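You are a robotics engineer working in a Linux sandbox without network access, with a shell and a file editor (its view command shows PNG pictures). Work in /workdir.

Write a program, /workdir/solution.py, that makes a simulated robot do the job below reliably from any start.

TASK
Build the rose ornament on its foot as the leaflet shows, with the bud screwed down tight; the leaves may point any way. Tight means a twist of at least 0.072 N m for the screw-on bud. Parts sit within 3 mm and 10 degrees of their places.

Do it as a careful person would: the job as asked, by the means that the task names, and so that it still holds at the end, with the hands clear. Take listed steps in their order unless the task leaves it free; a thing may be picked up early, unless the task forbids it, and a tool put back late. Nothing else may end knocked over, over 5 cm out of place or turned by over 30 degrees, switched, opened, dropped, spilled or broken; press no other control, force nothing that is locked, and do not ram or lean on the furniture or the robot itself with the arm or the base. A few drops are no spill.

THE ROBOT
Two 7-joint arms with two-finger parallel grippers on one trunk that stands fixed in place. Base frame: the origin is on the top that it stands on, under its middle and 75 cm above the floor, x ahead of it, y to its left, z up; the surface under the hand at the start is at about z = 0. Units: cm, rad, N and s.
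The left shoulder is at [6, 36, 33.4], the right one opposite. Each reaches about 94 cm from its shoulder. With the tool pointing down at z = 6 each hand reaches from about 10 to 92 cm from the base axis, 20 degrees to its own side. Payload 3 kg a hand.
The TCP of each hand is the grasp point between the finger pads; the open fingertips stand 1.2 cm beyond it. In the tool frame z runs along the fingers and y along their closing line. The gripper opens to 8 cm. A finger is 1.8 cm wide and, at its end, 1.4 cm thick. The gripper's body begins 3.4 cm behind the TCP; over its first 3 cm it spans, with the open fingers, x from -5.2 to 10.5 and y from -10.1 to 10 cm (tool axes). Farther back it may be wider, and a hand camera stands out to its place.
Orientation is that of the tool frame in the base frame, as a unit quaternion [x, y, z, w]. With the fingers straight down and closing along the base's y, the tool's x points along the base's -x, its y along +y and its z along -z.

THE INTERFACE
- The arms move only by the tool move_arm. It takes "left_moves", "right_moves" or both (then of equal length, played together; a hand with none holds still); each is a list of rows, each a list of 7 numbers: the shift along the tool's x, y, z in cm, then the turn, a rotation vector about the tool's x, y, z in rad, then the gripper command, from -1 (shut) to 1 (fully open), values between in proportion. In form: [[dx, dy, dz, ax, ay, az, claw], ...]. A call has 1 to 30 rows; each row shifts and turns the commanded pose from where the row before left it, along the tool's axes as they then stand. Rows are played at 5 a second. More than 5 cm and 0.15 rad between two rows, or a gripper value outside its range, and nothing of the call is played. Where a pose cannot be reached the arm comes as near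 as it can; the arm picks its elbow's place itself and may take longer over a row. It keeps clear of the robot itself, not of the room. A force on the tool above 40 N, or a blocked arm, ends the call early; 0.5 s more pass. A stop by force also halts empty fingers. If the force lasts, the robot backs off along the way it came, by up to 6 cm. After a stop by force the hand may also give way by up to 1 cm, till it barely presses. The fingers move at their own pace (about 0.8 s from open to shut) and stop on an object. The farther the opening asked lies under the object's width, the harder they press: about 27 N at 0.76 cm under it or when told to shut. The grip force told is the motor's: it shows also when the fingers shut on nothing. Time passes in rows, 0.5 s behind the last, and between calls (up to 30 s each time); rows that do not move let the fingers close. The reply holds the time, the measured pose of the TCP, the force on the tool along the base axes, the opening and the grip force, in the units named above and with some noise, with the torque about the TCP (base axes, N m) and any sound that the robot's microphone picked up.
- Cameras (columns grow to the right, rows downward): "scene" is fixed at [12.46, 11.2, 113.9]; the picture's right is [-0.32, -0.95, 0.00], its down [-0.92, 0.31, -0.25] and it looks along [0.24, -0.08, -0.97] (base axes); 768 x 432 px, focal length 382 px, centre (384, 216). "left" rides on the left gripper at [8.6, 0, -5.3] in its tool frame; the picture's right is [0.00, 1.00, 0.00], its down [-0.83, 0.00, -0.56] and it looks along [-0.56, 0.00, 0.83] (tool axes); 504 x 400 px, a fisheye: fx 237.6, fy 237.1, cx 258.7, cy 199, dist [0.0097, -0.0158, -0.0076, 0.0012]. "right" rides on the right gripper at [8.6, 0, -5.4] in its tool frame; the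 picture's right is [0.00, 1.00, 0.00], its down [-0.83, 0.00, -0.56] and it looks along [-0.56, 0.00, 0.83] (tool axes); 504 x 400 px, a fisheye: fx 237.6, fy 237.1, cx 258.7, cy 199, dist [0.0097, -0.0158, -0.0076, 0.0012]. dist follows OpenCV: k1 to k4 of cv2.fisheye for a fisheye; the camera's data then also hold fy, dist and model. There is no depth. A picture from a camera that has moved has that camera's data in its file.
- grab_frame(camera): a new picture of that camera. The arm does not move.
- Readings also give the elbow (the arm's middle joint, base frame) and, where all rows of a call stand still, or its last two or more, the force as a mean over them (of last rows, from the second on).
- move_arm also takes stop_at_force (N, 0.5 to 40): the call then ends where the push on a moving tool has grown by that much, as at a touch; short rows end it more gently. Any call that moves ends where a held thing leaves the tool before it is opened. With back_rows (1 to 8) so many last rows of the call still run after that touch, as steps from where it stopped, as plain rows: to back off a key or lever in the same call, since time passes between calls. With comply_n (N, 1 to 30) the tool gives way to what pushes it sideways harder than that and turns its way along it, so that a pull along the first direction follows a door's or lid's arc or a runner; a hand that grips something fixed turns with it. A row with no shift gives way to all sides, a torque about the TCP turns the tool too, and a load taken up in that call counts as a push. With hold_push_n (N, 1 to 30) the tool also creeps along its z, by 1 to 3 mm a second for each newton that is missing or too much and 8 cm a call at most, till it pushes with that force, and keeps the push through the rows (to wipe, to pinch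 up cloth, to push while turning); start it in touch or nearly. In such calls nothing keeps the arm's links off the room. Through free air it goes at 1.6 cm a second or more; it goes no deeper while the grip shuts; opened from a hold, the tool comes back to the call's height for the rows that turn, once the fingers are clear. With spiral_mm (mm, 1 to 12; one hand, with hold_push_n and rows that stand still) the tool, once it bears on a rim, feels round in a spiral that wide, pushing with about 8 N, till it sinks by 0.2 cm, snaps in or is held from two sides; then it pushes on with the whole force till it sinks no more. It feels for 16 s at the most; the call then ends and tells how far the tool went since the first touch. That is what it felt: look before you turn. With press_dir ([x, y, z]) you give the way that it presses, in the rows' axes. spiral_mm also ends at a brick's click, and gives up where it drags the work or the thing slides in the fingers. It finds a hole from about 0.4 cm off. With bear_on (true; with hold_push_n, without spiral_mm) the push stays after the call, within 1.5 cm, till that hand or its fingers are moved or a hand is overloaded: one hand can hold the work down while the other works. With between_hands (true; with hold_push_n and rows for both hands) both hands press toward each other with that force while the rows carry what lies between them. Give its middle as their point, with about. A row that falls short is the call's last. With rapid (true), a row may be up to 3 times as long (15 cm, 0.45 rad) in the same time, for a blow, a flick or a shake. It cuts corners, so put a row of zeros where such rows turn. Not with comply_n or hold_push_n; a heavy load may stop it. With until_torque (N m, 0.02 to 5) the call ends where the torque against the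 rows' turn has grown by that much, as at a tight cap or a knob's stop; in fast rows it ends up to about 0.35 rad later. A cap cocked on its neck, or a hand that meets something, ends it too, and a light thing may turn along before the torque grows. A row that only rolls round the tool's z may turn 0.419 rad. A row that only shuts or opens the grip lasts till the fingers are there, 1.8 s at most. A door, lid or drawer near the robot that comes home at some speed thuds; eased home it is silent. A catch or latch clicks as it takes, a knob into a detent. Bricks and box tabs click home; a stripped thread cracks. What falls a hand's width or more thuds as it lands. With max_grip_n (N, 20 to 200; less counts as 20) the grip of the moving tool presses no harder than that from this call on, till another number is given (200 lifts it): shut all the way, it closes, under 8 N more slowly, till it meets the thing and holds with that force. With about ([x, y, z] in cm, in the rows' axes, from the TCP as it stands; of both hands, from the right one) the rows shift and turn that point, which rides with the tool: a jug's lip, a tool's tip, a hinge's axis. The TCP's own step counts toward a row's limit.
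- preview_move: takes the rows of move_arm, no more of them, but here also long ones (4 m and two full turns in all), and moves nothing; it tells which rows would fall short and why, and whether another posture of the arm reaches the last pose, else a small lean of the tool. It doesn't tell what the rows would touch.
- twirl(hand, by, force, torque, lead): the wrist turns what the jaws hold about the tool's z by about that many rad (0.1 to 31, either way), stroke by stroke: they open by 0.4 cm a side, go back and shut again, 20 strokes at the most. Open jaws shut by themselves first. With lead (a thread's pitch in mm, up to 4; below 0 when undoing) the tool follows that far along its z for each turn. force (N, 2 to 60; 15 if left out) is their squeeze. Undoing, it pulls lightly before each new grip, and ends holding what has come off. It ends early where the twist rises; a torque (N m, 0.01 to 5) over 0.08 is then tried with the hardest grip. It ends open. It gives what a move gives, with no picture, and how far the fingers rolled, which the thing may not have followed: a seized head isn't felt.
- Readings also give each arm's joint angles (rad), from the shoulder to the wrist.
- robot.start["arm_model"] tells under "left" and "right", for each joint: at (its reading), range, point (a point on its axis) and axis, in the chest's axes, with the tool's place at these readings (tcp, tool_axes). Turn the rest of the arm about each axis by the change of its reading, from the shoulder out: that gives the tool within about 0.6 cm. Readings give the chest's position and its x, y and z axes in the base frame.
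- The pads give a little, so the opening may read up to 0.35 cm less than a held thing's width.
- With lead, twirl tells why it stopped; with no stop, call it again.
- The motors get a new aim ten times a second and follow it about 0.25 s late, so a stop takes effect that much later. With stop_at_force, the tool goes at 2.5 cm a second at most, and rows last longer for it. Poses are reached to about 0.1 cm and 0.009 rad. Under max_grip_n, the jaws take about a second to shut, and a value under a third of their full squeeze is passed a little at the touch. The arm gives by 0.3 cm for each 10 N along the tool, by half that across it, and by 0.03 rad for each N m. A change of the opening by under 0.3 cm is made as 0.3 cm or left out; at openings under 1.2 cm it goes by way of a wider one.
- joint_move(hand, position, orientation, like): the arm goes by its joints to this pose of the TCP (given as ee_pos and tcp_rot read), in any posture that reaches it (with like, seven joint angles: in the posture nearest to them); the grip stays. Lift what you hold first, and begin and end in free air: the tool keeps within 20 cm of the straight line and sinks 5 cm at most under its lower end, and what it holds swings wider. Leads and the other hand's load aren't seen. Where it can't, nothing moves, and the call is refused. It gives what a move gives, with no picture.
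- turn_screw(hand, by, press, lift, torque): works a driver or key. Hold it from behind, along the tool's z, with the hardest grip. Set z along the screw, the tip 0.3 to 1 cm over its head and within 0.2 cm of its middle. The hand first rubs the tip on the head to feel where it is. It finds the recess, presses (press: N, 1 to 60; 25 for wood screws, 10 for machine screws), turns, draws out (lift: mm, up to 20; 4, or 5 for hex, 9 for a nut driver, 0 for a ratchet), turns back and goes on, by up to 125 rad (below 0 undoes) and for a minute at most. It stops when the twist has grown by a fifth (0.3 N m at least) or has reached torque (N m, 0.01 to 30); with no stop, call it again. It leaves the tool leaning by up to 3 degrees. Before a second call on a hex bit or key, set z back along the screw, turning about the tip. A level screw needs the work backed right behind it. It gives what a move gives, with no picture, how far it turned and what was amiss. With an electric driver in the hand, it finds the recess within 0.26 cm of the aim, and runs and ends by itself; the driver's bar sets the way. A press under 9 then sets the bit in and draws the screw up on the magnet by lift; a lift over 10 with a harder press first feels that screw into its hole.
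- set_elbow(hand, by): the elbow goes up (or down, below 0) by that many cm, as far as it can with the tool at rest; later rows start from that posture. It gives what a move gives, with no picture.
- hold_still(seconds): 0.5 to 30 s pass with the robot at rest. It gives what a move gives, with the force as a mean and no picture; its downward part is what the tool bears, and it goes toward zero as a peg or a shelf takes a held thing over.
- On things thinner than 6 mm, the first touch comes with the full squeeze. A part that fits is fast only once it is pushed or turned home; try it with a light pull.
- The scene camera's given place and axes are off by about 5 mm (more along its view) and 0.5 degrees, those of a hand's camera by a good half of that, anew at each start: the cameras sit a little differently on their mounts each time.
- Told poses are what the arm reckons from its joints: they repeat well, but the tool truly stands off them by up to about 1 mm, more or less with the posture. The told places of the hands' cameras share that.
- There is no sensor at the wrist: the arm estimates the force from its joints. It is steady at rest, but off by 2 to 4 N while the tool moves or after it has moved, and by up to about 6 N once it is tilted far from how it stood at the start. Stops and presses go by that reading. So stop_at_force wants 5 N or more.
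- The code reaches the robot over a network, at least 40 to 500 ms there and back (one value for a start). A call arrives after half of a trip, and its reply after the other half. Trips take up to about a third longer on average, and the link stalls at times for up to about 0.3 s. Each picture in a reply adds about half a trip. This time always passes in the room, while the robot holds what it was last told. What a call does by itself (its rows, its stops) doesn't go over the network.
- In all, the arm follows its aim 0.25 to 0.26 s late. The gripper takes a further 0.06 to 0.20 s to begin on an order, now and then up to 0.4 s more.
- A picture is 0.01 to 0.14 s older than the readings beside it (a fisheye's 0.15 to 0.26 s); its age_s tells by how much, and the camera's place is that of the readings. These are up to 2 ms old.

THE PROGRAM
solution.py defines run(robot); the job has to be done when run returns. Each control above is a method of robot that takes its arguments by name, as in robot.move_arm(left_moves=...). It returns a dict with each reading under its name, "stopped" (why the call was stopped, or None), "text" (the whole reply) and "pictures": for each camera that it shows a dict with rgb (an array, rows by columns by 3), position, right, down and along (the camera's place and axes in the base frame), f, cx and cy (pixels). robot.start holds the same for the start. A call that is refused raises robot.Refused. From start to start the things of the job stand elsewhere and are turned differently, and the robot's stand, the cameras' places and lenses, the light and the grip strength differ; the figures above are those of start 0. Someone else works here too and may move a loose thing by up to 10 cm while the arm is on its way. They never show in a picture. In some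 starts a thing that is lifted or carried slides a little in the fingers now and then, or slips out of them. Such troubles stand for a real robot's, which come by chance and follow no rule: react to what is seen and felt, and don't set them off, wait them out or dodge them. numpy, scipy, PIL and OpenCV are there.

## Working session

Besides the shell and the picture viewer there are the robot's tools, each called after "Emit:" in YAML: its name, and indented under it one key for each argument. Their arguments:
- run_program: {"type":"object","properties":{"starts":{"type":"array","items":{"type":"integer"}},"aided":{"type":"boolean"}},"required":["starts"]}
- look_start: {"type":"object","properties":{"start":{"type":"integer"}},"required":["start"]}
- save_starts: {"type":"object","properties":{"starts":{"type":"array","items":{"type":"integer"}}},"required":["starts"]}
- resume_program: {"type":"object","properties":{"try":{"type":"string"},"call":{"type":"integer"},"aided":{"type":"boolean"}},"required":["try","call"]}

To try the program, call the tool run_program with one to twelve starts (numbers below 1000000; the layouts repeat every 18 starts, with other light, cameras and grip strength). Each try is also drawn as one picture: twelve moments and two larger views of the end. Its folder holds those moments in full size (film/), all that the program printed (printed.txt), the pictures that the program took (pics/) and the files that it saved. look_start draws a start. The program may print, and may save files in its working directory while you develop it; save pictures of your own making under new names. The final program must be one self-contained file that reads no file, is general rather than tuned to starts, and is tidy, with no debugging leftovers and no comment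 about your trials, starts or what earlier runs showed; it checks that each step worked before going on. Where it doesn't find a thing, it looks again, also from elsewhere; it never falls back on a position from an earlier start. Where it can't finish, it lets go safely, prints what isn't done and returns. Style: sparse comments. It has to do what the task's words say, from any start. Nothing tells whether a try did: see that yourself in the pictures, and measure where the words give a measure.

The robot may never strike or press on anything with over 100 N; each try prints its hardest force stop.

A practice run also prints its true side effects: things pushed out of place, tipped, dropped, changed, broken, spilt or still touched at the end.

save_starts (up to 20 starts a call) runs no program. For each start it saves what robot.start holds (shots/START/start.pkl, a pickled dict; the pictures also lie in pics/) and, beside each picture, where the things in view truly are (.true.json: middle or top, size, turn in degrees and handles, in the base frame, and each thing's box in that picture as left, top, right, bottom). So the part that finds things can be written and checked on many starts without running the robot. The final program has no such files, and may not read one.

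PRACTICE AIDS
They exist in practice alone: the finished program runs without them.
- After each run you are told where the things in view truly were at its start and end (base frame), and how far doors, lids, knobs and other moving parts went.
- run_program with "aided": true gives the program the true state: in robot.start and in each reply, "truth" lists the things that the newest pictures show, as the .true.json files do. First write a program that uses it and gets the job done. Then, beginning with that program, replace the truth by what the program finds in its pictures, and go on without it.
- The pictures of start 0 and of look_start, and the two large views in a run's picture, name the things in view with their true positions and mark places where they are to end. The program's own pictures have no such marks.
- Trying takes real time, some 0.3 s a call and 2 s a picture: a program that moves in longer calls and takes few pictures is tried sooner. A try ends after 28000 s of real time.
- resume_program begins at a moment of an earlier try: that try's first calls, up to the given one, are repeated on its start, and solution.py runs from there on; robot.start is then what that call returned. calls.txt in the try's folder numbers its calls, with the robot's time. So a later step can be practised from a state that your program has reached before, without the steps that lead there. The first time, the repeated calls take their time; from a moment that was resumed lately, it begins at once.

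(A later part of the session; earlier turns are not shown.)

```bash
cd /workdir && cat src/h_survey.py src/i_grasp.py
```

```text
CELL = 0.4


def lying_ways(name):
    """The ways in which a part may rest on the table: for each, how usual it is and its turns about the vertical."""
    fold = SHAPES[name].fold
    about_axis = np.arange(0, 2 * math.pi / fold, (24 if name in WALLS else 12) * DEG) if fold else [0.0]
    round_table = np.arange(0, 2 * math.pi if fold else math.pi, 18 * DEG)
    ways = [(0.0, 0, about_axis)]
    if name in WALLS:
        ways += [(0.1, 65, round_table), (0.1, 180, about_axis)]
    elif name == "leaf collar":
        ways += [(0.02, 90, round_table), (0.06, 180, about_axis)]
    elif name == "sepal star":
        ways += [(0.06, 180, about_axis)]
    elif name != "foot":
        ways += [(0.0, 90, round_table)]
    return [(odd, [rot(yaw * Z) @ rot(tilt * DEG * X) for yaw in yaws]) for odd, tilt, yaws in ways]


def middle_of(name, T):
    return apply(T, [SHAPES[name].middle])[0]


def best_rest(name, T, views, reaches, hiding=()):
    """Settles a part from each of the turns about the vertical that look alike from afar."""
    shape, lying = SHAPES[name], abs(T[2, 2]) < 0.7
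    yaws = (-24, 0, 24) if name in WALLS else (0, 45, 90, 135) if lying and name == "short sleeve" else (0,)
    starts = [nudged(T, shape.middle, np.array([0, 0, 0, 0, 0, yaw * DEG])) for yaw in yaws]
    return max((settle(shape, start, views, reaches, hiding) for start in starts), key=first)


class Survey:
    """What a set of views from above tells about the things on the table."""

    def __init__(self, views):
        self.views = views
        self.cells = lattice((-4, 74), (-70, 70), (0.2, 7.4), CELL)
        colours = ("green", "pink", "white", "wood")
        votes = np.zeros(self.cells.shape[:3] + (4,), np.float32)
        for view in views:
            masks = np.stack([view.mask(colour) for colour in colours], -1) * view.open_pixels()[..., None]
            votes += sample(masks, view.project(self.cells))
        doubt = votes.sum(-1) * 0.25 + votes[..., 3] * 1.5 + 0.25
        self.hull = {colour: votes[..., i] / (0.75 * votes[..., i] + doubt) for i, colour in enumerate(colours[:3])}

    def guesses(self, name):
        """Poses in which the part would fill cells of its colour and have none round it."""
        shape = SHAPES[name]
        hull = np.pad(self.hull[KINDS.get(shape.colour, shape.colour)], ((22, 22), (22, 22), (0, 16)))
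        near = np.argwhere(ndimage.maximum_filter(hull.max(2), 3) > 0.55)
        near = near[((near >= 22) & (near < np.array(hull.shape[:2]) - 22)).all(1)]
        if not len(near):
            return []
        strides = np.array([hull.shape[1] * hull.shape[2], hull.shape[2], 1])
        around = lattice((-8.4, 8.5), (-8.4, 8.5), (0, 0.1), CELL).reshape(-1, 3)
        found = []
        for odd, turns in lying_ways(name):
            scores, poses = [], []
            for turn in turns:
                T = pose(turn, -turn @ shape.middle)
                T[2, 3] += 0.6 * (name != "foot") - apply(T, shape.cloud)[:, 2].min()
                cloud = apply(T, shape.cloud)
                apart, nearest = cKDTree(cloud[:, :2]).query(around[:, :2])
                ring = (around + cloud[nearest] * Z)[(apart > 0.7) & (apart < 1.2)]
                means = []
                for points in (cloud, ring):
                    points = points[::1 + len(points) // 70]
                    offsets = np.round((points - 0.2 * Z) / CELL).astype(int) @ strides
                    means.append(hull.ravel()[(near @ strides[:2])[:, None] + offsets].mean(1))
                scores.append(means[0] - means[1] - odd)
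                poses.append(T)
            scores, places = np.array(scores), self.cells[near[:, 0] - 22, near[:, 1] - 22, 0] * [1, 1, 0]
            for _ in range(3):
                i, k = np.unravel_index(scores.argmax(), scores.shape)
                found.append((scores[i, k], odd, shifted(poses[i], places[k])))
                scores[:, np.linalg.norm(places - places[k], axis=1) < 3] = -1
        top = max(score for score, _, _ in found)
        return [guess for guess in found if guess[0] > max(0.3, top - 0.25)]

    def nearest_views(self, point, count=4):
        seeing = [view for view in self.views if view.sees(point[None], 0.5)[0]]
        return sorted(seeing, key=lambda view: np.linalg.norm(view.eye - point))[:count * (len(seeing) > 1)]

    def find(self, names, hiding, refuted):
        """For each named part that is seen, the poses that it may have there, the likeliest first."""
        ranked = []
        for name in names:
            for _, odd, T in self.guesses(name):
                score, T = best_rest(name, T, self.nearest_views(middle_of(name, T)), (5, 3, 2, 2), hiding)
                doubts = sum(n == name and np.linalg.norm(place - middle_of(name, T)) < 1.5 for n, place in refuted)
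                ranked.append((score - odd / 2 - 0.1 * doubts, name, odd, T))
        places, found = {}, {}
        for score, name, odd, T in sorted(ranked, key=first, reverse=True):
            middle = middle_of(name, T)
            owner = [n for n, place in places.items() if np.linalg.norm(place - middle) < 2.2]
            if score > 0.56 and name not in places and not owner:
                places[name], found[name] = middle, [(odd, T)]
            elif owner == [name]:
                found[name].append((odd, T))
        return found

    def uneven(self):
        """Places where the table's top is not plain: the edges of boards, and whatever lies there."""
        places = lattice((20, 68), (-58, 59), (0.4, 0.5), 1.0)[:, :, 0]
        flat = places.reshape(-1, 3)
        seen = np.ma.masked_array([sample(tints(view.rgb) - view.table_tint, view.project(flat)) for view in self.views])
        seen[~np.array([view.sees(flat, 0.5) for view in self.views])] = np.ma.masked
        tint = np.ma.median(seen, 0).filled(9).reshape(places.shape[:2] + (2,))
        return places[(ndimage.morphological_gradient(tint, (3, 3, 1)).max(-1) > 0.06) | (tint[..., 0] > 8)]

    def clutter(self, known):
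        """Points in whatever stands on the table, apart from the known points."""
        cells = lattice((-6, 84), (-78, 78), (1.5, 34), 1.0)
        free, hidden = np.zeros((2,) + cells.shape[:3], np.float32)
        for view in self.views:
            grey = np.log(view.smooth.sum(-1) + 60)
            plain = cv2.morphologyEx(grey, cv2.MORPH_GRADIENT, np.ones((3, 3))) < 0.15
            table = cv2.erode((plain & (view.mask("wood") > 0.5)).astype(np.float32), np.ones((5, 5)))
            room = view.open_pixels()
            votes = sample(np.stack([table * room, (1 - view.covered_by(known)) * room], -1), view.project(cells))
            free += votes[..., 0]
            hidden += votes[..., 1]
        unexplained = (hidden > 1.5) | (cKDTree(known).query(cells, distance_upper_bound=4)[0] > 4)
        filled = (free < 0.5) & unexplained
        return cells[ndimage.binary_dilation(np.logical_and.accumulate(filled, axis=2), iterations=2, mask=filled)]


DOWN = np.diag([-1.0, 1, -1])
# The hand behind its fingers, as boxes in the tool's axes: palm, the box on its back, camera, bracket and wrist.
HAND = np.array([[[-2.1, -10.3, -7], [2.1, 10.3, -3.6]], [[-3.1, -10.2, -12], [3.1, 10.2, -6]],
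                 [[-5.4, -2, -8.5], [-2, 2, -4.5]], [[7.2, -1.9, -8.4], [11.1, 1.9, -4.8]],
                 [[2, -1, -10], [8, 1, -6.3]], [[-6, -9, -16], [6, 9, -11]], [[-5, -5, -26], [5, 5, -13]]])
ROUNDING = np.array([0.1, 0.1, 0.1, 0.1, 1.1, 2, 0.2, 1, 0.5, 2, 4], np.float32)

# The tool's pose in the part's axes, the opening before, the reading when shut, and how much speaks against it.
Grasp = namedtuple("Grasp", "kind tool opening width cost")


def hand_gaps(tool, opening, points):
    """The gaps between the hand and those of the points that are near it."""
    low, high = np.concatenate([finger_boxes(opening)[::2], HAND]).transpose(1, 0, 2)[..., None].astype(np.float32)
    local = ((points - tool[:3, 3]) @ tool[:3, :3]).astype(np.float32)
    local[:, 1] = np.abs(local[:, 1])
    local = local[((local > (-9, -1, -27)) & (local < (14, 13.5, 4))).all(1)].T
    outside = np.maximum(np.maximum(low - local, local - high) + ROUNDING[:, None, None], 0)
    return (np.sqrt((outside ** 2).sum(1)) - ROUNDING[:, None]).min(0)


def hand_gap(tools, opening, points):
    """The least gap between the hand at each of the poses and the points."""
    return np.reshape([hand_gaps(tool, opening, points).min(initial=3) for tool in tools.reshape(-1, 4, 4)], tools.shape[:-2])


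def crowding(tools, opening, solids, clutter):
    """What speaks against the hand passing the poses. Clutter is seen too large, so its rim may be entered."""
    room = hand_gap(tools, opening, solids).min()
    if room < 0.2:
        return np.inf
    inside = max(np.maximum(0, 0.5 - hand_gaps(tool, opening, clutter)).sum() for tool in tools)
    return max(0, 1.5 - room) ** 2 + 0.1 * max(0, 3 - room) ** 2 + (math.sqrt(inside) if inside < 25 else np.inf)


def hand_bottom(tools, opening):
    boxes = np.concatenate([finger_boxes(opening), HAND])
    up = tools[..., None, 2, :3]
    return tools[..., 2, 3] + np.minimum(boxes[:, 0] * up, boxes[:, 1] * up).sum(-1).min(-1)


def round_grasps(ways, turns, opening, width):
    """Grasps across a round body; each way is a height, the tool's tilt from the body's axis, and a cost."""
    return [Grasp((height, tilt), pose(rot(turn * DEG * Z) @ DOWN @ rot(tilt * DEG * Y), height * Z), opening, width, cost)
            for height, tilt, cost in ways for turn in turns]


def petal_pinches(name, lean, phase):
    (radius, height), _ = wall(WALLS[name], 0.88)
    z = np.array([-math.sin(lean * DEG), 0, -math.cos(lean * DEG)])
    grasps = []
    for side, (swing, back, cost) in itertools.product((1, -1), ((0, 0.7, 0), (18, 0.85, 1), (-18, 0.85, 1))):
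        tool = pose(frame(z, side * X) @ rot(swing * DEG * Y), (radius, 0, height) - back * z)
        grasps += [Grasp((side, swing), pose(rot((phase + k * FIFTH) * Z)) @ tool, 1.7, 0.45, cost) for k in range(5)]
    return grasps


def blade_pinches():
    """Grasps from the edge on one of the collar's leaves, for a collar that lies on its side."""
    grasps = []
    for edge, side, turn in itertools.product((1, -1), (1, -1), (0, math.pi)):
        tool = pose(frame(edge * Y, side * np.array([-0.06, 0, 1])), (4.4, -0.3 * edge, 1.76))
        grasps.append(Grasp((edge, side), pose(rot(turn * Z)) @ tool, 2.2, 0.25, 1))
    return grasps


def sepal_wedges():
    """Grasps with one finger on a sepal's tip and the other between the two sepals opposite."""
    grasps = []
    for side, tilt, k in itertools.product((1, -1), (0, 20, -20), range(5)):
        tool = pose(frame(-Z, side * X) @ rot(tilt * DEG * Y), (0.66, 0, 1.6))
        tool = shifted(tool, 0.45 * math.tan(tilt * DEG) * side * Y)
        grasps.append(Grasp((side, tilt), pose(rot((k + 0.5) * FIFTH * Z)) @ tool, 8.0, 6.45, abs(tilt) / 15))
    return grasps


def touches():
    """Poses of the open hand with the lowest edge of one fingertip at the origin."""
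    leans = [(-X, 20), (-X, 40), (-X, 55), (Y, 20), (Y, 45), (Y, -25)]
    for (axis, lean), side, turn in itertools.product(leans, (1, -1), range(0, 360, 10)):
        turned = rot(turn * DEG * Z) @ DOWN @ rot(lean * DEG * axis * [-side, 1, 1])
        edge = np.array([0, 4.73 * side, 1.2]) - [0.9, 0.73, 0] * np.sign(turned[2].round(6))
        yield pose(turned, -turned @ edge)


ROUND = range(0, 360, 15)
GRASPS = {
    "long sleeve": round_grasps([(3.1, 0, 0.3), (3.0, 25, 0.2), (3.0, 38, 0.1), (2.9, 50, 0), (2.6, 70, 0), (2.4, 90, 0),
                                 (3.0, -25, 0.4), (2.6, -50, 0.4)], ROUND, 3.8, 2.2)
    + round_grasps([(3.85, 58, 0.8), (3.95, -39, 0.8)], range(0, 360, 6), 3.4, 2.2),
    "leaf collar": round_grasps([(1.5, 0, 0.1), (1.6, 25, 0.1), (2.1, 42, 0.6), (1.6, -25, 0.3)], (0, 180), 4.0, 2.45)
    + round_grasps([(1.6, 0, 0.3), (1.9, 25, 0.5), (2.0, 45, 0.6), (1.9, -25, 0.6)], (-15, 15, 165, 195), 4.0, 2.45)
    + round_grasps([(1.8, 0, 0.9), (2.1, 25, 1), (2.0, 45, 1), (2.1, -25, 1)], (-28, 28, 152, 208), 3.8, 2.45)
    + blade_pinches(),
    "short sleeve": round_grasps([(2.0, 0, 0.1), (1.9, 25, 0.1), (2.0, 38, 0.1), (1.9, 50, 0.1), (1.5, 70, 0), (1.3, 90, 0),
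                                  (1.9, -25, 0.3), (1.5, -50, 0.4)], ROUND, 3.8, 2.2)
    + round_grasps([(2.4, 58, 0.7), (2.4, -33, 0.7)], range(0, 360, 6), 3.4, 2.2),
    "sepal star": sepal_wedges(),
    "large cup": petal_pinches("large cup", 31, 0),
    "medium cup": petal_pinches("medium cup", 22, FIFTH / 2),
    "small cup": petal_pinches("small cup", 12, 0),
    "bud": round_grasps([(4.6, 0, 0), (4.6, 25, 0), (4.2, 50, 0), (4.2, 60, 0.1), (4.5, 70, 0), (4.6, -25, 0),
                         (4.6, -45, 0.5), (3.2, 90, 0), (3.2, 110, 0.2), (3.2, -70, 0.2), (3.2, -90, 0)], ROUND, 5.0, 3.1)
    + [Grasp("ends", pose(frame(-heading(turn * DEG), side * Z), 3.14 * Z), 7.8, 6.15, 0.8)
       for turn in (0, 25, -25, 50, -50) for side in (1, -1)],
}


def same_poses(name, T):
    """The poses that a part can't be told from, with a lying round part's x pointing up."""
    poses = [T]
    if "sleeve" in name:
        poses.append(T @ pose(rot(math.pi * X), 2 * SHAPES[name].middle))
    if SHAPES[name].fold == 0 and abs(T[2, 2]) < 0.7:
        poses = [pose(frame(U[:3, 2], np.cross(U[:3, 2], Z)), U[:3, 3]) for U in poses]
    return poses
```

```bash
cd /workdir && cat src/j_table.py x_dev.py
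```

```text
# Where the left camera surveys from and what it looks at; the right one mirrors that.
LOOKOUTS = np.array([[[40, 8, 40], [36, 16, 0]], [[28, 14, 42], [32, 24, 0]], [[42, 40, 40], [36, 32, 0]],
                     [[32, 56, 44], [32, 48, 0]]], float)


class Table:
    """What is known of the table, and the ways of looking at it."""

    def __init__(self, rig):
        self.rig = rig
        self.foot, self.built, self.loose, self.refuted = None, {}, {}, []
        self.clutter = lattice((14, 80), (-78, 78), (22, 23), 2).reshape(-1, 3)
        self.uneven, self.surveys = None, 0
        self.refresh()

    def ornament(self):
        if self.foot is None:
            return []
        parts = [(SHAPES[name], self.foot @ offset) for name, offset in self.built.items()]
        return [(SHAPES["foot"], self.foot), (SHAPES["stem"], self.foot)] + parts

    def bodies(self, without=None):
        return self.ornament() + [(SHAPES[name], ways[0][1]) for name, ways in self.loose.items() if name != without]

    def points(self, without=None):
        return np.concatenate([np.zeros((0, 3))] + [apply(T, shape.cloud) for shape, T in self.bodies(without)])

    def solids(self, without):
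        """Points on the other parts, and on the bounds within which the robot lets no hand come."""
        bound = (PEDESTAL - 0.1) * np.array([heading(a) for a in np.arange(-1.6, 1.6, 0.08)]) + np.arange(1, 24)[:, None, None] * Z
        bounds = [bound.reshape(-1, 3) + arm.shoulder * [1, 1, 0] for arm in self.rig.arms.values()]
        return np.concatenate([self.points(without)[::2], *bounds])

    def around(self, name, T):
        """The solids and the clutter near a part."""
        return [points[np.linalg.norm(points - T[:3, 3], axis=1) < 42] for points in (self.solids(name), self.clutter)]

    def refresh(self):
        self.rig.obstacles = cKDTree(np.concatenate([self.clutter, self.points()]))

    def on_axis(self, z):
        return self.foot[:3, 3] * [1, 1, 0] + z * Z

    def top(self):
        return max(apply(T, shape.points)[:, 2].max() for shape, T in self.ornament())

    def from_stem(self, name, T):
        return (middle_of(name, T) - self.foot[:3, 3]) * [1, 1, 0]

    def free_places(self, without):
        """A few places on the table with room round them, well away from the foot, each after its cost."""
        places = lattice((32, 56), (-44, 45), (0, 1), 2).reshape(-1, 3)
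        room = cKDTree(np.concatenate([self.clutter, self.points(without)])[:, :2]).query(places[:, :2])[0]
        plain = cKDTree(self.uneven[:, :2]).query(places[:, :2])[0]
        worth = np.minimum(room, 14) + 2 * np.minimum(plain, 6) - 0.1 * np.abs(places[:, 0] - 42)
        cramped = (room < SHAPES[without].radius + 1.5) | (plain < 3.5)
        worth[cramped | (np.linalg.norm(places - self.on_axis(0), axis=1) < 22)] = 0
        chosen = []
        while worth.max() > 0 and len(chosen) < 3:
            place = places[worth.argmax()]
            chosen.append((0.25 * (26 - worth.max()), place))
            worth[np.linalg.norm(places - place, axis=1) < 12] = 0
        return chosen

    def survey(self):
        """Looks over the whole table with both hands, from a little elsewhere each time."""
        rig, views = self.rig, []
        wander = 6 * heading(2.4 * self.surveys) * (self.surveys > 0)
        for hand in HANDS:
            rig.use(hand)
            rig.jaws(hand, 8)
            own = []
            for eye, target in (LOOKOUTS + wander) * [1, rig.arms[hand].side, 1]:
                q, found = rig.arms[hand].postures([rig.aim(hand, target, eye, X)])
                if found[0] and rig.clearance(hand, q)[0] > 0 and rig.reach(hand, q[0]):
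                    own.append(rig.look(hand))
            if rig.table_tint[hand] is None:
                own.append(rig.view(hand, rig.robot.start))
                rig.calibrate(hand, own)
            views += own
        self.surveys += 1
        survey = Survey(views)
        self.find_foot(survey)
        wanted = [name for name in SEAT if name not in self.built]
        self.loose = survey.find(wanted, self.ornament(), self.refuted)
        clutter = survey.clutter(self.points()[::3])
        bases = np.array([arm.shoulder[:2] for arm in rig.arms.values()])
        self.clutter = clutter[np.linalg.norm(clutter[:, None, :2] - bases, axis=-1).min(1) > 11]
        self.uneven = survey.uneven()
        self.refresh()
        self.measure_foot()

    def fit_ornament(self, T, views, reaches, spread=SLIDING, hiding=()):
        riders = [(SHAPES[name], offset) for name, offset in self.built.items() if name != "leaf collar"]
        if "leaf collar" in self.built:
            hiding = [*hiding, (SHAPES["leaf collar"], T @ self.built["leaf collar"])]
        return fit(SHAPES["foot"], T, views, reaches, spread, hiding, [(SHAPES["stem"], np.eye(4))] + riders)

    def find_foot(self, survey):
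        starts = [pose(None, T[:3, 3] * [1, 1, 0]) for _, _, T in survey.guesses("foot")]
        if self.foot is not None:
            starts = [self.foot] + [pose(self.foot[:3, :3], T[:3, 3]) for T in starts]
        fits = [self.fit_ornament(T, survey.nearest_views(T[:3, 3]), (5, 3, 2)) for T in starts]
        T, score = max(fits, key=itemgetter(1), default=(None, 0))
        if score < 0.45:
            raise Trouble("the foot is not to be seen")
        self.foot = T

    def measure_foot(self):
        """The stem's place and turn, from three sides."""
        views = []
        for _ in range(3):
            views.append(self.glance(self.on_axis(15.5), (15, 19, 24), (32, 45), apart=views))
        T, score = self.fit_ornament(self.foot, views, (10, 6, 3, 2))
        if "sepal star" in self.built:
            starts = [T @ pose(rot(yaw * Z)) for yaw in np.arange(-3, 3) * FIFTH / 6]
            T, score = max((self.fit_ornament(U, views, (6, 3, 2), FLAT) for U in starts), key=itemgetter(1))
        else:
            bare = SEAT[next(name for name in SEAT if name not in self.built)] + 1.5
            turn = wrap(stem_yaw(views, T[:3, 3] * [1, 1, 0], max(bare, 7)) - yaw_of(T), FIFTH)
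            T, score = self.fit_ornament(T @ pose(rot(turn * Z)), views, (3, 2, 2))
        if score < 0.38:
            raise Trouble("the foot is not where it was seen")
        self.foot = pose(rot(yaw_of(T) * Z), T[:3, 3] * [1, 1, 0])
        self.refresh()

    def track_foot(self, view, hiding=()):
        """Follows small shifts of the ornament. False if it is no longer there."""
        T, score = self.fit_ornament(self.foot, [view], (7, 4, 3, 2), hiding=hiding)
        shift = (T[:3, 3] - self.foot[:3, 3]) * [1, 1, 0]
        far = np.linalg.norm(shift)
        if score < 0.45 or far > 0.8:
            return False
        self.foot = shifted(self.foot, shift * np.interp(far, (0.3, 0.5), (0.25, 0.8)))
        return True

    def lookout(self, target, distances, elevations, apart, bearing):
        """The best place for a camera: its cost, the hand and the posture."""
        rig = self.rig
        ways = list(itertools.product(distances, elevations, np.arange(0, 360, 20) * DEG, (1, -1)))
        eyes = np.array([target + d * (math.cos(e * DEG) * heading(a) + math.sin(e * DEG) * Z) for d, e, a, _ in ways])
        far, _, side, upright = np.array(ways).T
        cost = 0.12 * (far - far.min()) + 0.5 * (upright < 0)
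        cost += 0.15 * np.maximum(0, self.top() + 5 - eyes[:, 2]) * (np.linalg.norm(eyes - self.on_axis(18), axis=1) < 25)
        for view in apart:
            taken = math.atan2(*(view.eye - target)[1::-1])
            cost += 3 * np.maximum(0, 1.5 - np.abs(wrap(side - taken)))
        if bearing is not None:
            cost += 3 * wrap(side - bearing) ** 2
        sight = target + unit(eyes - target)[:, None] * np.arange(7, 15)[:, None]
        cost += 4 * (rig.obstacles.query(sight, distance_upper_bound=3)[0].min(1) < 1.5)
        options = []
        for hand in HANDS:
            q, found = rig.arms[hand].postures([rig.aim(hand, target, eye, up * Z) for eye, up in zip(eyes, upright)])
            total = np.where(found, cost + rig.effort(hand, q, 1.2) + 0.4 * rig.resting(hand), np.inf)
            options.append((total.min(), hand, q[total.argmin()]))
        return min(options, key=first)

    def glance(self, target, distances, elevations, apart=(), bearing=None):
        """A close view of the target: from another side than the given views, or from near the given bearing."""
        for ways in [(distances, elevations)] * 2 + [((20, 26, 34), (35, 50, 65, 80))] * 3:
            cost, hand, q = self.lookout(target, *ways, apart, bearing)
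            if np.isfinite(cost):
                self.rig.use(hand)
                if self.rig.reach(hand, q):
                    return self.rig.look(hand)
        raise Trouble("there is no place to look from")

    def inspect(self, name):
        """A loose part's pose, from two close views."""
        for _ in range(2):
            if name not in self.loose:
                self.survey()
        if name not in self.loose:
            raise Trouble("the %s is not to be seen" % name)
        T = self.loose[name][0][1]
        target, views = middle_of(name, T), []
        self.refuted.append((name, target))
        for end in (1, -1):
            if name == "bud" and abs(T[2, 2]) < 0.7:
                views.append(self.glance(target, (17, 22), (45, 58), bearing=math.atan2(end * T[1, 2], end * T[0, 2])))
            else:
                views.append(self.glance(target, (18, 23), (52, 68), apart=views))
        hiding = self.bodies(without=name)
        fits = [(odd, *best_rest(name, T, views, (10, 6, 3, 2, 2), hiding)) for odd, T in self.loose[name]]
        _, score, T = max(fits, key=lambda entry: entry[1] - entry[0] / 2)
        if score < 0.6:
            del self.loose[name]
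            raise Trouble("the %s is not where it was seen" % name)
        self.refuted.pop()
        if name == "bud":
            ends = [settle(SHAPES[name], U, views, (4, 3, 2, 2), hiding) for U in (T, T @ pose(rot(math.pi * X), 6.15 * Z))]
            T = max(ends, key=lambda end: 3 * end[0] + smooth_end(end[1], views))[1]
        self.loose[name] = [(0, T)]
        self.refresh()
        return T

    def on_stem(self, name, T):
        """Looks for a part that was let go on the stem at T. It counts as built if it is down, else as loose."""
        shape, offset, views = SHAPES[name], inv(self.foot) @ T, []
        yaws = (0, -20, 20, -45, 45, 90) if name == "leaf collar" else (0,)
        seats = (SEAT[name], STUD) if name == "bud" else (SEAT[name],)
        self.loose[name] = [(0, T)]
        self.refresh()
        for heights in (seats, seats, np.arange(SEAT[name], STEM_TOP + 0.5, 0.7)):
            views.append(self.glance(middle_of(name, T), (20, 24, 28), (30, 42), apart=views))
            self.track_foot(views[-1], [(shape, T)])
            starts = [at_height(self.foot @ offset @ pose(rot(yaw * DEG * Z)), z) for yaw in yaws for z in heights]
            U, score = max((fit(shape, start, views, (8, 5, 3, 2, 2), THREADED, self.ornament()) for start in starts),
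                           key=itemgetter(1))
            if score > 0.6 and seats[0] - 0.25 < U[2, 3] < seats[-1] + 0.25:
                self.built[name] = at_height(inv(self.foot) @ U, np.clip(U[2, 3], seats[0], seats[-1]))
                break
        self.loose[name] = [(0, U)]
        if name in self.built or score < 0.6:
            del self.loose[name]
        self.refresh()
        return name in self.built


# ---- development harness (not part of the solution) ----
import sys, time, pickle, traceback
np.set_printoptions(precision=2, suppress=True, linewidth=220)
TRUE = {'ornament foot':'foot','long stem sleeve':'long sleeve','leaf collar':'leaf collar','short stem sleeve':'short sleeve','sepal star':'sepal star','large petal cup':'large cup','medium petal cup':'medium cup','small petal cup':'small cup','screw-on bud':'bud'}
DEV = dict(views=[], truth={}, fits=[], clock=0)
_run = run
def _callers(n=2, skip=2):
    f = sys._getframe(skip); out = []
    while f and len(out) < n:
        if not f.f_code.co_name.startswith(('<', '_')): out.append(f.f_code.co_name)
        f = f.f_back
    return '<'.join(out)
def _name(shape): return next(n for n, s in SHAPES.items() if s is shape)
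def _err(name, T):
    t = DEV['truth'].get(name)
    if t is None: return ''
    sh = SHAPES[name]; c = middle_of(name, T)
    if name == 'foot': c = T[:3, 3] + 8.7 * Z
    c0 = np.array(t['centre'], float)
    if sh.fold == 5:
        R = rot(t['yaw'] * DEG * Z); p = apply(T, sh.points) @ R; c = R @ ((p.min(0) + p.max(0)) / 2) if t['tilt'] < 3 else c
    s = 'err %s tilt %.0f/%s' % (c - c0, math.degrees(angle_between(T[:3, 2], Z)), t['tilt'])
    if sh.fold == 5 or name == 'foot': s += ' dyaw %.0f' % wrap(math.degrees(math.atan2(T[1, 0], T[0, 0])) - t['yaw'] - 18, 72)
    return s
def _wrap_fit(fn, score_first):
    def g(shape, T, views, *a, **k):
        r = fn(shape, T, views, *a, **k)
        U, sc = r[::-1] if score_first else r
        who = _callers(3)
        if not who.startswith('judged') and 'find<' not in who and not who.endswith('find'):
            name = _name(shape)
            ids = [next((i for i, v in enumerate(DEV['views']) if v['view'] is w), -1) for w in views]
            DEV['fits'].append((who, name, U, ids, sc))
            d = gap(T, U)
            print('   fit#%d %s %s v%s %.2f moved %.2f/%.1f %s' % (len(DEV['fits']) - 1, who.rsplit('<', 1)[0], name, ids, sc, d[0], math.degrees(d[1]), _err(name, U)))
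        return r
    return g
fit = _wrap_fit(fit, False); settle = _wrap_fit(settle, True)
class Spy:
    def __init__(s, robot): s._r = robot; s.start = robot.start; s.Refused = robot.Refused; s.n = 0
    def __getattr__(s, k):
        f = getattr(s._r, k)
        def g(**a):
            s.n += 1
            try: r = f(**a)
            except s.Refused as e:
                print('  REFUSED', k, _callers(4), e, a.get('hand'), np.array(a.get('like', 0)), np.array(a.get('position', 0))); raise
            DEV['clock'] = r.get('clock', 0); DEV['calls'] = s.n
            if k == 'grab_frame' or r.get('truth'):
                for t in r.get('truth') or []:
                    if t['name'] in TRUE: DEV['truth'][TRUE[t['name']]] = t
            h = s.h = a.get('hand') or ('left' if 'left_moves' in a else 'right' if 'right_moves' in a else getattr(s, 'h', 'left'))
            extra = [l for l in r['text'].split('\n') if l.startswith(('sound', 'heard', 'fingers')) or 'sound' in l or 'thud' in l]
            if r.get('stopped') or extra or _callers(1) in ('tighten',) or 'drag' in _callers(4) or (k == 'move_arm' and 'max_grip_n' in a) or 'until_torque' in a:
                print('  call %d %s %s %s F%s M%s w%s %s %s' % (s.n, k, _callers(4), np.array(r.get(h + '_ee_pos', 0)), r.get(h + '_wrist_force'), r.get(h + '_moment'), r.get(h + '_grip_width'), (r.get('stopped') or '')[:110], extra))
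            return r
        return g
_look = Rig.look
def look(self, hand):
    v = _look(self, hand); DEV['views'].append(dict(view=v, hand=hand, who=_callers(3), truth=dict(DEV['truth']))); return v
Rig.look = look
def _trace(cls, name, show=lambda r: ''):
    f = getattr(cls, name)
    def g(self, *a, **k):
        print('%s %s  t=%.0f call %s cpu %.0f' % (name, [x for x in a if isinstance(x, str)], DEV['clock'], DEV.get('calls'), time.process_time()))
        r = f(self, *a, **k)
        if show(r): print('  ->', show(r))
        return r
    g.__name__ = '_' + name; g.__code__ = g.__code__.replace(co_name='_g')
    setattr(cls, name, g)
_trace(Job, 'add'); _trace(Job, 'shift'); _trace(Job, 'plan_shift', lambda p: p and '%s %s rest %s axis %s' % (p[0].hand, p[0].grasp.kind, p[2][:3, 3], p[2][:3, 2])); _trace(Job, 'screw'); _trace(Job, 'recover'); _trace(Table, 'survey')
_trace(Job, 'thread'); _trace(Job, 'plan_drag', lambda p: '%s by %s lift %s q %s' % (p.hand, p.grasp.kind, p.lift, p.posture))
_take = Job.take
def take(self, name, T, p):
    print('take %s: %s kind %s lift %s q %s' % (name, p.hand, p.grasp.kind, p.lift, p.posture)); return _take(self, name, T, p)
take.__code__ = take.__code__.replace(co_name='_t'); Job.take = take
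_recover = Job.recover
DEV['states'] = []
def _rec(self):
    DEV['states'].append(pickle.dumps(dict(table={k: v for k, v in self.table.__dict__.items() if k != 'rig'}, reading={k: v for k, v in self.rig.reading.items() if k.startswith(HANDS)}, failed=self.failed, put=self.put, held=self.held, load=self.rig.load, mount=self.rig.mount, tint=self.rig.table_tint, calls=DEV.get('calls'))))
    if len(DEV['states']) > MAXT + 1: raise RuntimeError('too many troubles')
    return _recover(self)
Job.recover = _rec
MAXT = 7
def run(robot):
    sys.stdout = open('log.txt', 'w', buffering=1)
    try:
        _run(Spy(robot))
    except Exception:
        traceback.print_exc(file=sys.stdout)
    print('END t=%.0f cpu %.0f' % (DEV['clock'], time.process_time()), {n: (t['centre'], t['yaw'], t['tilt'], t['foot_top_z'][0]) for n, t in DEV['truth'].items()})
    V = [dict(d, view={k: x for k, x in d['view'].__dict__.items() if k not in ('smooth', '_masks')}) for d in DEV['views']]
    pickle.dump((V, DEV['fits']), open('dev.pkl', 'wb')); pickle.dump(DEV['states'], open('states.pkl', 'wb'))
```

```bash
cd /workdir && cat src/k_job.py
```

```text
Pick = namedtuple("Pick", "hand grasp posture lift")
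NEAR = 3.5
# A bud that lies nearer than this to the stem would be hemmed in by the leaves and petals.
HEMMED = 17.5


class Job:
    """Builds the rose, part by part."""

    def __init__(self, robot):
        self.rig = Rig(robot)
        self.table = Table(self.rig)
        self.way_out = dict.fromkeys(HANDS, ())
        self.held = None
        self.failed, self.put = [], {}
        self.early_shifts, self.tight = 0, False

    def go(self, hand, *way, **options):
        if not self.rig.line(hand, *way, **options):
            raise Trouble("the %s hand did not get there: %s" % (hand, self.rig.reading["stopped"]))

    def feel(self, hand, goal, step=0.3):
        """Goes gently toward the goal until something is in the way. Returns how much was left to go."""
        left = gap(self.rig.tool(hand), goal)[0]
        for _ in range(4):
            self.rig.line(hand, goal, step=step, stop_at_force=6)
            before, left = left, gap(self.rig.tool(hand), goal)[0]
            if not self.rig.reading["stopped"] or left < 0.15 or before - left < 0.2:
                break
        return left

    def leave(self, hand):
        way, self.way_out[hand] = self.way_out[hand], ()
        if len(way):
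            self.go(hand, *way)

    def placings(self, name, G, opening):
        """For each turn on the stem: the part's pose at height zero, and how far down the hand can take it."""
        table = self.table
        yaws = np.arange(5) * FIFTH if SHAPES[name].fold == 5 else np.arange(0, 360, 20) * DEG
        seats = np.array([table.foot @ pose(rot(yaw * Z)) for yaw in yaws])
        if name in WALLS:
            return seats, np.full(len(seats), SEAT[name] + 0.1)
        heights = np.array([19, 18, 16.8]) if name == "bud" else np.append(np.arange(18, SEAT[name] + 0.3, -0.6), SEAT[name] + 0.1)
        tools = np.array([at_height(seats, z) @ G for z in heights])
        clear = (hand_gap(tools, opening, table.solids(name)) > 0.25) & (hand_bottom(tools, opening) > 2)
        count = np.logical_and.accumulate(clear, 0).sum(0)
        lowest = np.append(np.inf, heights)[count]
        good = lowest <= (heights[-1] if name == "bud" else SHOULDER - 1.2)
        return seats[good], lowest[good]

    def over(self, seats, G):
        """The tool's poses with the part just over the ornament, and a little off from there."""
        above = at_height(seats, self.table.top() + 1.5) @ G
        return above, shifted(backed(above, 4), 2.5 * Z)

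    def plan_place(self, hand, name, G, placings):
        """The easiest of the placings: its cost, the posture to begin in, the part's pose and its lowest height."""
        rig, (seats, lowest) = self.rig, placings
        if not len(seats):
            return np.inf, None, None, None
        above, ready = self.over(seats, G)
        down = at_height(seats, lowest) @ G
        q, found = rig.arms[hand].postures(ready)
        passed, good = rig.follow(hand, q, [above, (above + down) / 2, down])
        cost = rig.effort(hand, q) + rig.arms[hand].strain(passed[:, -1]) + 0.05 * (lowest - SEAT[name])
        cost[~(found & good) | (rig.clearance(hand, passed[:, -1], True, True) < 0.5)] = np.inf
        i = cost.argmin()
        return cost[i], q[i], seats[i], lowest[i]

    def grasps(self, name, T, around):
        """The grasps of the part at T that the hand has room for, each after its cost."""
        floor = BOARD * (apply(T, SHAPES[name].points)[:, 2].min() > 0.5)
        for U, grasp in itertools.product(same_poses(name, T), GRASPS[name]):
            tool = U @ grasp.tool
            back = max(0, floor + 0.3 - hand_bottom(tool, grasp.opening)) / max(-tool[2, 2], 0.01)
            if tool[2, 2] > -0.45 or back > (0.75 if grasp.width > 1 else 0.3):
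                continue
            tool = backed(tool, back)
            way = np.array([backed(tool, by) for by in (0, NEAR / 2, NEAR)])
            cost = grasp.cost + 0.5 * back + crowding(way, grasp.opening, *around) + self.mistrust(tool)
            cost += abs(tool[2, 1]) * (grasp.width > 1) * (abs(T[2, 2]) < 0.7)
            if np.isfinite(cost):
                yield cost, grasp._replace(tool=inv(T) @ tool)

    def mistrust(self, tool):
        return sum(2 for failed in self.failed if np.all(np.less(gap(failed, tool), (1.5, 0.3))))

    def lifts(self, T):
        """The ways up from a part, as shifts: straight, higher than the ornament, or away from an arm's base."""
        up, high = (max(2, z - T[2, 3]) * Z for z in (11, self.table.top() + 4))
        if T[2, 3] > 6:
            return [high]
        away = min((T[:3, 3] - arm.shoulder for arm in self.rig.arms.values()), key=np.linalg.norm) * [1, 1, 0]
        asides = [9 * rot(turn * Z) @ unit(away) for turn in (0, 0.9, -0.9) if np.linalg.norm(away) < 28]
        return [up, high] + [up + aside for aside in asides]

    def reachings(self, T, options, around):
        """Which arm can carry out each option: a cost, a grasp and three poses to pass. The easiest come first."""
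        if not options:
            return []
        rig, picks = self.rig, {}
        near, tools, ends = np.swapaxes([way for _, _, way in options], 0, 1)
        for lift, hand in itertools.product(self.lifts(T), HANDS):
            arm, hover = rig.arms[hand], shifted(near, lift)
            q, found = arm.postures(hover)
            passed, good = rig.follow(hand, q, [(hover + near) / 2, near, tools, ends, shifted(ends, lift)])
            room = np.min([rig.clearance(hand, passed[:, k], True, True) for k in (0, 2, 3)], 0)
            effort = rig.effort(hand, q) + arm.strain(passed[:, 2]) + 0.04 * np.linalg.norm(lift)
            for i in np.flatnonzero(found & good & (room > 0.3) & np.isfinite(effort)):
                (cost, grasp, _), known = options[i], picks.get((hand, i), (np.inf,))
                if cost + effort[i] < known[0]:
                    way = np.array([shifted(P, share * lift) for P in (near[i], ends[i]) for share in (0.3, 0.65, 1)])
                    cost += effort[i] + 0.5 * crowding(way, grasp.opening, *around)
                    picks[hand, i] = min(known, (cost, Pick(hand, grasp, q[i], lift)), key=first)
        picks = sorted(picks.values(), key=first)
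        return [pick for pick in picks if pick[0] < picks[0][0] + 4]

    def pickings(self, name, T):
        """The good ways to take the part at T, as (cost, pick)."""
        around = self.table.around(name, T)
        options = [(cost, grasp, [backed(T @ grasp.tool, NEAR), T @ grasp.tool, shifted(T @ grasp.tool, 1.5 * Z)])
                   for cost, grasp in self.grasps(name, T, around)]
        return self.reachings(T, options, around)

    def plan_drag(self, name, T):
        """A fingertip's touch on top of the part, whose kind is the shift that draws it to where there is room."""
        solids, clutter = around = self.table.around(name, T)
        cloud, middle = apply(T, SHAPES[name].cloud), middle_of(name, T) * [1, 1, 0]
        central = np.linalg.norm(cloud[:, :2] - middle[:2], axis=1) < 1.7
        top, others = middle + cloud[central, 2].max() * Z, cKDTree(np.concatenate(around)[:, :2])
        shifts = []
        for far, turn in itertools.product((4.5, 9)[:1 + (cloud[:, 2].min() > 0.5)], range(0, 360, 20)):
            by = far * heading(turn * DEG)
            rooms = others.query((cloud + np.linspace(0, 1, 8)[:, None, None] * by)[..., :2])[0].min(1)
            if rooms.min() > min(0.8, rooms[0] - 0.1):
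                cost = min((cost for cost, _ in self.grasps(name, shifted(T, by), around)), default=6)
                shifts.append((cost - 0.3 * rooms[-1] + 0.1 * far, by))
        around, options = (np.concatenate([solids, cloud[~central]]), clutter), []
        for (cost, by), touch in itertools.product(sorted(shifts, key=first)[:6], touches()):
            tool = shifted(touch, top - 0.5 * unit(by))
            way = np.array([shifted(tool, 2 * Z), tool, shifted(tool, by / 2), shifted(tool, by)])
            if hand_bottom(tool, 8) > BOARD + 0.4 and np.isfinite(cost := cost + crowding(way[1:2], 8, *around)):
                cost += crowding(way, 8, *around) + self.mistrust(tool)
                options.append((cost, Grasp(by, inv(T) @ tool, 8, 8, 0), way[[0, 1, 3]]))
        picks = self.reachings(T, sorted((option for option in options if np.isfinite(option[0])), key=first)[:300], around)
        if not picks:
            raise Trouble("there is no way to get at the %s" % name)
        return picks[0][1]

    def plan_pick(self, name, T):
        """The easiest grasp with which the part can also be put on the stem, after its cost."""
        nominal = {grasp.kind: grasp for grasp in GRASPS[name]}
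        placings, costs, best = {}, {}, (np.inf, None)
        for cost, pick in self.pickings(name, T):
            if cost >= best[0]:
                break
            grasp = nominal[pick.grasp.kind]
            if grasp.kind not in placings:
                placings[grasp.kind] = self.placings(name, grasp.tool, grasp.opening)
            key = pick.hand, grasp.kind
            if key not in costs:
                costs[key] = self.plan_place(pick.hand, name, grasp.tool, placings[grasp.kind])[0]
            if cost + costs[key] < best[0]:
                best = cost + costs[key], pick
        return best

    def plan_shift(self, name, T):
        """A grasp, and the posture and pose in which it lays the part down where it is easy to take."""
        rig, table, shape = self.rig, self.table, SHAPES[name]
        picks = self.pickings(name, T)[:24]
        if not picks:
            return ()
        attitudes = [levelled(shape, T, 0)] + [np.eye(4)] * int(name != "bud" and T[2, 2] < 0.7)
        options = []
        for (cost, place), U, yaw in itertools.product(table.free_places(name), attitudes, range(0, 360, 45)):
            rest = pose(rot(yaw * DEG * Z), place) @ shifted(U, middle_of(name, U) * [-1, -1, 0])
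            options.append((cost + self.plan_pick(name, rest)[0], rest))
        worth = np.array([cost for cost, _ in options if np.isfinite(cost)])
        rests = np.array([rest for cost, rest in options if np.isfinite(cost)])
        points, best = np.concatenate([table.solids(name), table.clutter]), (np.inf,)
        for cost, pick in picks:
            if not len(rests) or cost + worth.min() > best[0]:
                break
            tools, opening = rests @ pick.grasp.tool, pick.grasp.opening
            q, found = rig.arms[pick.hand].postures(at_height(tools, 15))
            passed, good = rig.follow(pick.hand, q, [at_height(tools, 9), tools])
            good &= found & (hand_bottom(tools, opening) > 0.1) & (hand_gap(tools, opening, points) > 1)
            good &= rig.clearance(pick.hand, passed[:, -1], True, True) > 0.3
            total = np.where(good, cost + worth + rig.effort(pick.hand, q), np.inf)
            i = total.argmin()
            best = min(best, (total[i], pick, q[i], rests[i]), key=first)
        return best[1:]

    def take(self, name, T, pick):
        """Grips the part and lifts it. Returns the tool's pose in the part's axes."""
        rig, table, shape = self.rig, self.table, SHAPES[name]
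        hand, grasp = pick.hand, pick.grasp
        self.failed.append(T @ grasp.tool)
        rig.use(hand)
        rig.travel(hand, pick.posture)
        rig.jaws(hand, grasp.opening)
        self.way_out[hand] = [rig.tool(hand)]
        near = backed(T @ grasp.tool, NEAR)
        if self.feel(hand, near, 0.5) > 0.5:
            raise Trouble("something is in the way to the %s" % name)
        spread = (0.3, 0.3, 0.04, 0.01, 0.01, 0.1)
        U, score = fit(shape, T, [rig.look(hand)], (8, 5, 3, 2, 2), spread, table.bodies(without=name))
        if score < 0.5 or gap(T, U)[0] > 0.7:
            self.failed.pop()
            raise Trouble("the %s has been moved" % name)
        goal = U @ grasp.tool
        self.way_out[hand] = [backed(goal, NEAR), *self.way_out[hand]]
        self.go(hand, backed(goal, NEAR - 0.5))
        if self.feel(hand, goal) > 0.7:
            raise Trouble("the fingers can't get round the %s" % name)
        self.held = hand, name, rig.tool(hand), grasp.opening
        width = rig.jaws(hand, 0, max_grip_n=20)
        if rig.reading["stopped"] or abs(width - grasp.width) > 0.6:
            self.let_go()
            raise Trouble("the fingers missed the %s" % name)
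        tool = rig.tool(hand)
        G = inv(U) @ tool
        del table.loose[name]
        table.refresh()
        rig.load[hand] = apply(inv(G), shape.cloud[::1 + len(shape.cloud) // 60])
        away = table.from_stem(name, U)
        far = np.linalg.norm(away)
        lifted = shifted(tool, 1.5 * Z + max(0, 7.5 + shape.radius - far) * (far > 3) * unit(away))
        self.way_out[hand] = [shifted(lifted, pick.lift)]
        self.go(hand, shifted(tool, 1.5 * Z), lifted, step=0.5)
        self.go(hand, self.way_out[hand].pop(), step=2)
        self.failed.pop()
        return self.in_hand(hand, name, G, rig.look(hand))

    def in_hand(self, hand, name, G, view):
        """How the part now sits in the hand."""
        shape, expected = SHAPES[name], view.tool @ inv(G)
        T, score = fit(shape, expected, [view], (5, 3, 2, 2), KNOWN)
        U, freer = fit(shape, expected, [view], (14, 9, 6, 3, 2, 2), (0.8, 0.8, 0.8, 0.3, 0.3, 0.3))
        if freer > score + 0.08:
            T, score = U, freer
        if score < 0.55:
            raise Trouble("the %s does not sit in the hand as it should" % name)
        return inv(T) @ view.tool

    def let_go(self, opening=None):
        hand, _, _, wide = self.held
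        self.rig.jaws(hand, opening or wide)
        self.held = self.rig.load[hand] = None

    def set_down(self, goal):
        """Lowers what is held to where the tool's goal has it rest, lets go and draws back."""
        hand = self.held[0]
        self.way_out[hand] = [self.rig.tool(hand)]
        self.go(hand, shifted(goal, 2.5 * Z), step=1.5)
        self.feel(hand, goal)
        tool = self.rig.tool(hand)
        self.way_out[hand] = [backed(tool, NEAR), at_height(backed(tool, NEAR), 16)]
        self.let_go()
        self.leave(hand)
        return tool

    def drag(self, name, T):
        """Draws a part that can't be gripped out of its corner, with a fingertip on its top."""
        rig, (hand, touch, posture, lift) = self.rig, self.plan_drag(name, T)
        tool, by = T @ touch.tool, touch.kind
        self.failed.append(tool)
        rig.use(hand)
        rig.travel(hand, posture)
        rig.jaws(hand, 8)
        self.way_out[hand] = [shifted(tool, 2 * Z), rig.tool(hand)]
        if self.feel(hand, shifted(tool, 2 * Z), 0.5) > 0.5 or not 0.2 < self.feel(hand, shifted(tool, -0.8 * Z), 0.2) < 1.5:
            raise Trouble("the fingertip does not get on the %s" % name)
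        tool = shifted(rig.tool(hand), -0.15 * Z)
        rig.line(hand, tool, shifted(tool, by), step=0.4, stop_at_force=20)
        self.way_out[hand] = [shifted(rig.tool(hand), 1.5 * Z), shifted(rig.tool(hand), lift)]
        self.table.loose[name] = [(0, shifted(T, (rig.tool(hand) - tool)[:3, 3] * [1, 1, 0]))]
        self.table.refresh()
        self.leave(hand)

    def shift(self, name, T):
        """Lays the part down elsewhere."""
        if not (plan := self.plan_shift(name, T)):
            return self.drag(name, T)
        pick, q, rest = plan
        G = self.take(name, T, pick)
        self.rig.travel(pick.hand, q)
        G = self.in_hand(pick.hand, name, G, self.rig.look(pick.hand))
        self.table.loose[name] = [(0, self.set_down(rest @ G) @ inv(G))]
        self.table.refresh()

    def put_on(self, name, pick, G):
        """Threads the held part on the stem and lets it go."""
        rig, table, hand = self.rig, self.table, pick.hand
        cost, q, seat, lowest = self.plan_place(hand, name, G, self.placings(name, G, pick.grasp.opening))
        if not np.isfinite(cost):
            raise Trouble("the %s can't be put on as it is held" % name)
        turn = inv(table.foot) @ seat
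        rig.travel(hand, q)
        view = rig.look(hand)
        G = self.in_hand(hand, name, G, view)
        if not table.track_foot(view, [(SHAPES[name], view.tool @ inv(G))]):
            raise Trouble("the foot has been moved")
        above, ready = self.over(table.foot @ turn, G)
        self.way_out[hand] = [above, ready]
        self.go(hand, above, step=1.5)
        self.put[name] = at_height(turn, SEAT[name])
        self.thread(hand, name, turn, G, lowest)
        out = backed(rig.tool(hand), 4.0 * (pick.grasp.width < 1))
        self.way_out[hand] = [out, at_height(out, max(ready[2, 3], table.top() + 10))]
        self.let_go(1.4 if name in WALLS else None)
        self.leave(hand)

    def thread(self, hand, name, turn, G, lowest):
        """Lowers the part on the stem, feeling for the stem's end and then for its flats."""
        rig, table = self.rig, self.table
        at_top = [pose(None, aside) for aside in (spiral(0.1, 30) if name == "bud" else spiral(0.2, 12))]
        at_shoulder = [pose(None, aside) for aside in spiral(0.055, 36)]
        if SHAPES[name].fold == 5:
            at_shoulder = [pose(None, aside) for aside in spiral(0.1, 20)]
            at_shoulder[8:8] = [pose(rot(sign * angle * DEG * Z)) for angle in (7, 14, 21, 28, 35) for sign in (1, -1)]
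        through = STEM_TOP - 0.25 if name == "bud" else max(lowest + 0.25, SHOULDER - 0.8)
        foot = centre = table.foot
        start, deepest = STEM_TOP + 0.4, (np.inf, foot)
        while True:
            self.go(hand, at_height(foot @ turn, start) @ G, step=0.5)
            self.feel(hand, at_height(foot @ turn, lowest) @ G, 0.25)
            reached = (rig.tool(hand) @ inv(G))[2, 3]
            if reached < through:
                table.foot = foot
                return
            on_top = reached > STEM_TOP - 0.25
            if not on_top and start > STEM_TOP:
                centre, start = foot, SHOULDER + 0.9
            deepest = min(deepest, (reached, pose(centre[:3, :3], foot[:3, 3])), key=first)
            tries = at_top if on_top else at_shoulder
            if not tries:
                raise Trouble("the %s does not go on the stem" % name)
            change = tries.pop(0)
            foot = (centre if change[:3, 3].any() else deepest[1]) @ change
            self.go(hand, at_height(rig.tool(hand) @ inv(G), max(start, reached + 0.3)) @ G, step=0.5)
            G = self.in_hand(hand, name, G, rig.look(hand))

    def add(self, name):
        table = self.table
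        if name in self.put and name not in table.loose and table.on_stem(name, table.foot @ self.put[name]):
            return
        T = table.inspect(name)
        pick = self.plan_pick(name, T)[1]
        if pick is None:
            return self.shift(name, T)
        self.put_on(name, pick, self.take(name, T, pick))
        if not table.on_stem(name, table.foot @ self.put[name]):
            raise Trouble("the %s is not in its place" % name)

    def screw(self):
        """Screws the bud down from above, then tightens it while pressing the foot to the table."""
        rig, table = self.rig, self.table
        grip = table.on_axis(table.built["bud"][2, 3] + 5.0)
        tools = np.array([pose(rot(yaw * DEG * Z) @ DOWN, grip) for yaw in range(0, 360, 20)])
        options = []
        for hand in HANDS:
            q, found = rig.arms[hand].postures(backed(tools, 6))
            middle = (rig.arms[hand].low[6] + rig.arms[hand].high[6]) / 2
            cost = np.where(found, rig.effort(hand, q) + 0.5 * (q[:, 6] - middle) ** 2, np.inf)
            options += [(c, hand, posture, tool) for c, posture, tool in zip(cost, q, tools)]
        cost, hand, q, tool = min(options, key=first)
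        if not np.isfinite(cost):
            raise Trouble("no hand gets over the bud")
        rig.use(hand)
        rig.travel(hand, q)
        rig.jaws(hand, 5)
        if not table.track_foot(rig.look(hand)):
            raise Trouble("the foot has been moved")
        tool[:2, 3] = table.foot[:2, 3]
        self.go(hand, backed(tool, 4))
        self.way_out[hand] = [backed(tool, 8)]
        if self.feel(hand, tool) > 0.4:
            raise Trouble("the fingers can't get round the bud")
        for _ in range(4):
            rig.reading = rig.robot.twirl(hand=hand, by=14, force=15, torque=0.06, lead=1.4)
            if rig.reading["stopped"]:
                break
        tight = self.tighten(hand, at_height(tool, SEAT["bud"] + 5.1))
        self.leave(hand)
        del table.built["bud"]
        if not (table.on_stem("bud", table.foot @ self.put["bud"]) and table.built["bud"][2, 3] < SEAT["bud"] + 0.25 and tight):
            raise Trouble("the bud is not screwed down")
        self.tight = True

    def tighten(self, hand, tool):
        """True once a fresh grip meets the full twist as soon as it turns."""
        rig, tight = self.rig, False
        for _ in range(12):
            self.go(hand, tool, step=1.0)
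            if abs(rig.jaws(hand, 0, max_grip_n=45) - 3.0) < 0.5:
                rig.play(hand, [[0] * 6 + [-1]] * 8, hold_push_n=12)
                rig.play(hand, [[0, 0, 0, 0, 0, 0.04, -1]] * 30, hold_push_n=12, until_torque=0.2)
                tight = "torque" in (rig.reading["stopped"] or "") and gap(rig.tool(hand), tool)[1] < 0.18
            rig.jaws(hand, 4.8)
            if tight:
                break
        return tight

    def recover(self):
        """Puts back what is held and takes the hands out of the work."""
        rig = self.rig
        if self.held:
            hand, _, origin, _ = self.held
            if rig.opening(hand) > 0.12 and rig.load[hand] is not None:
                self.leave(hand)
                hover = at_height(origin, max(16, origin[2, 3] + 9))
                if gap(at_height(rig.tool(hand), hover[2, 3]), hover)[0] > 1:
                    rig.travel(hand, rig.arms[hand].postures([hover])[0][0])
                self.set_down(origin)
            else:
                self.let_go()
        for hand in HANDS:
            self.leave(hand)

    def step(self, name):
        """The next thing to do, with the named part next in turn."""
        bud = self.table.loose.get("bud")
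        hemmed = bud and np.linalg.norm(self.table.from_stem("bud", bud[0][1])) < HEMMED
        if name is None:
            self.screw()
        elif name != "bud" and hemmed and self.early_shifts < 3:
            self.early_shifts += 1
            self.shift("bud", self.table.inspect("bud"))
        else:
            self.add(name)

    def run(self):
        rig, table = self.rig, self.table
        for hand in HANDS:
            rig.line(hand, at_height(rig.tool(hand), 42))
        steps, known = Counter(), False
        while not self.tight:
            name = next((name for name in SEAT if name not in table.built), None)
            steps[name] += 1
            if steps[name] > 10:
                return self.give_up()
            try:
                if not known:
                    self.recover()
                    table.survey()
                    known = True
                self.step(name)
            except Trouble as trouble:
                print("Trouble:", trouble)
                known = False
        self.withdraw()
        print("The rose is built and its bud is tight.")

    def withdraw(self):
        for hand in HANDS:
            with suppress(Trouble):
                self.rig.use(hand)

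    def give_up(self):
        with suppress(Trouble):
            self.recover()
        if self.held:
            hand = self.held[0]
            self.feel(hand, at_height(self.rig.tool(hand), 1.5), 0.5)
            self.let_go()
            self.rig.line(hand, shifted(self.rig.tool(hand), 12 * Z))
        self.withdraw()
        missing = [name for name in SEAT if name not in self.table.built]
        print("Not done: " + "".join("the %s is not on the stem, " % name for name in missing) + "the bud is not tight.")


def run(robot):
    Job(robot).run()
```

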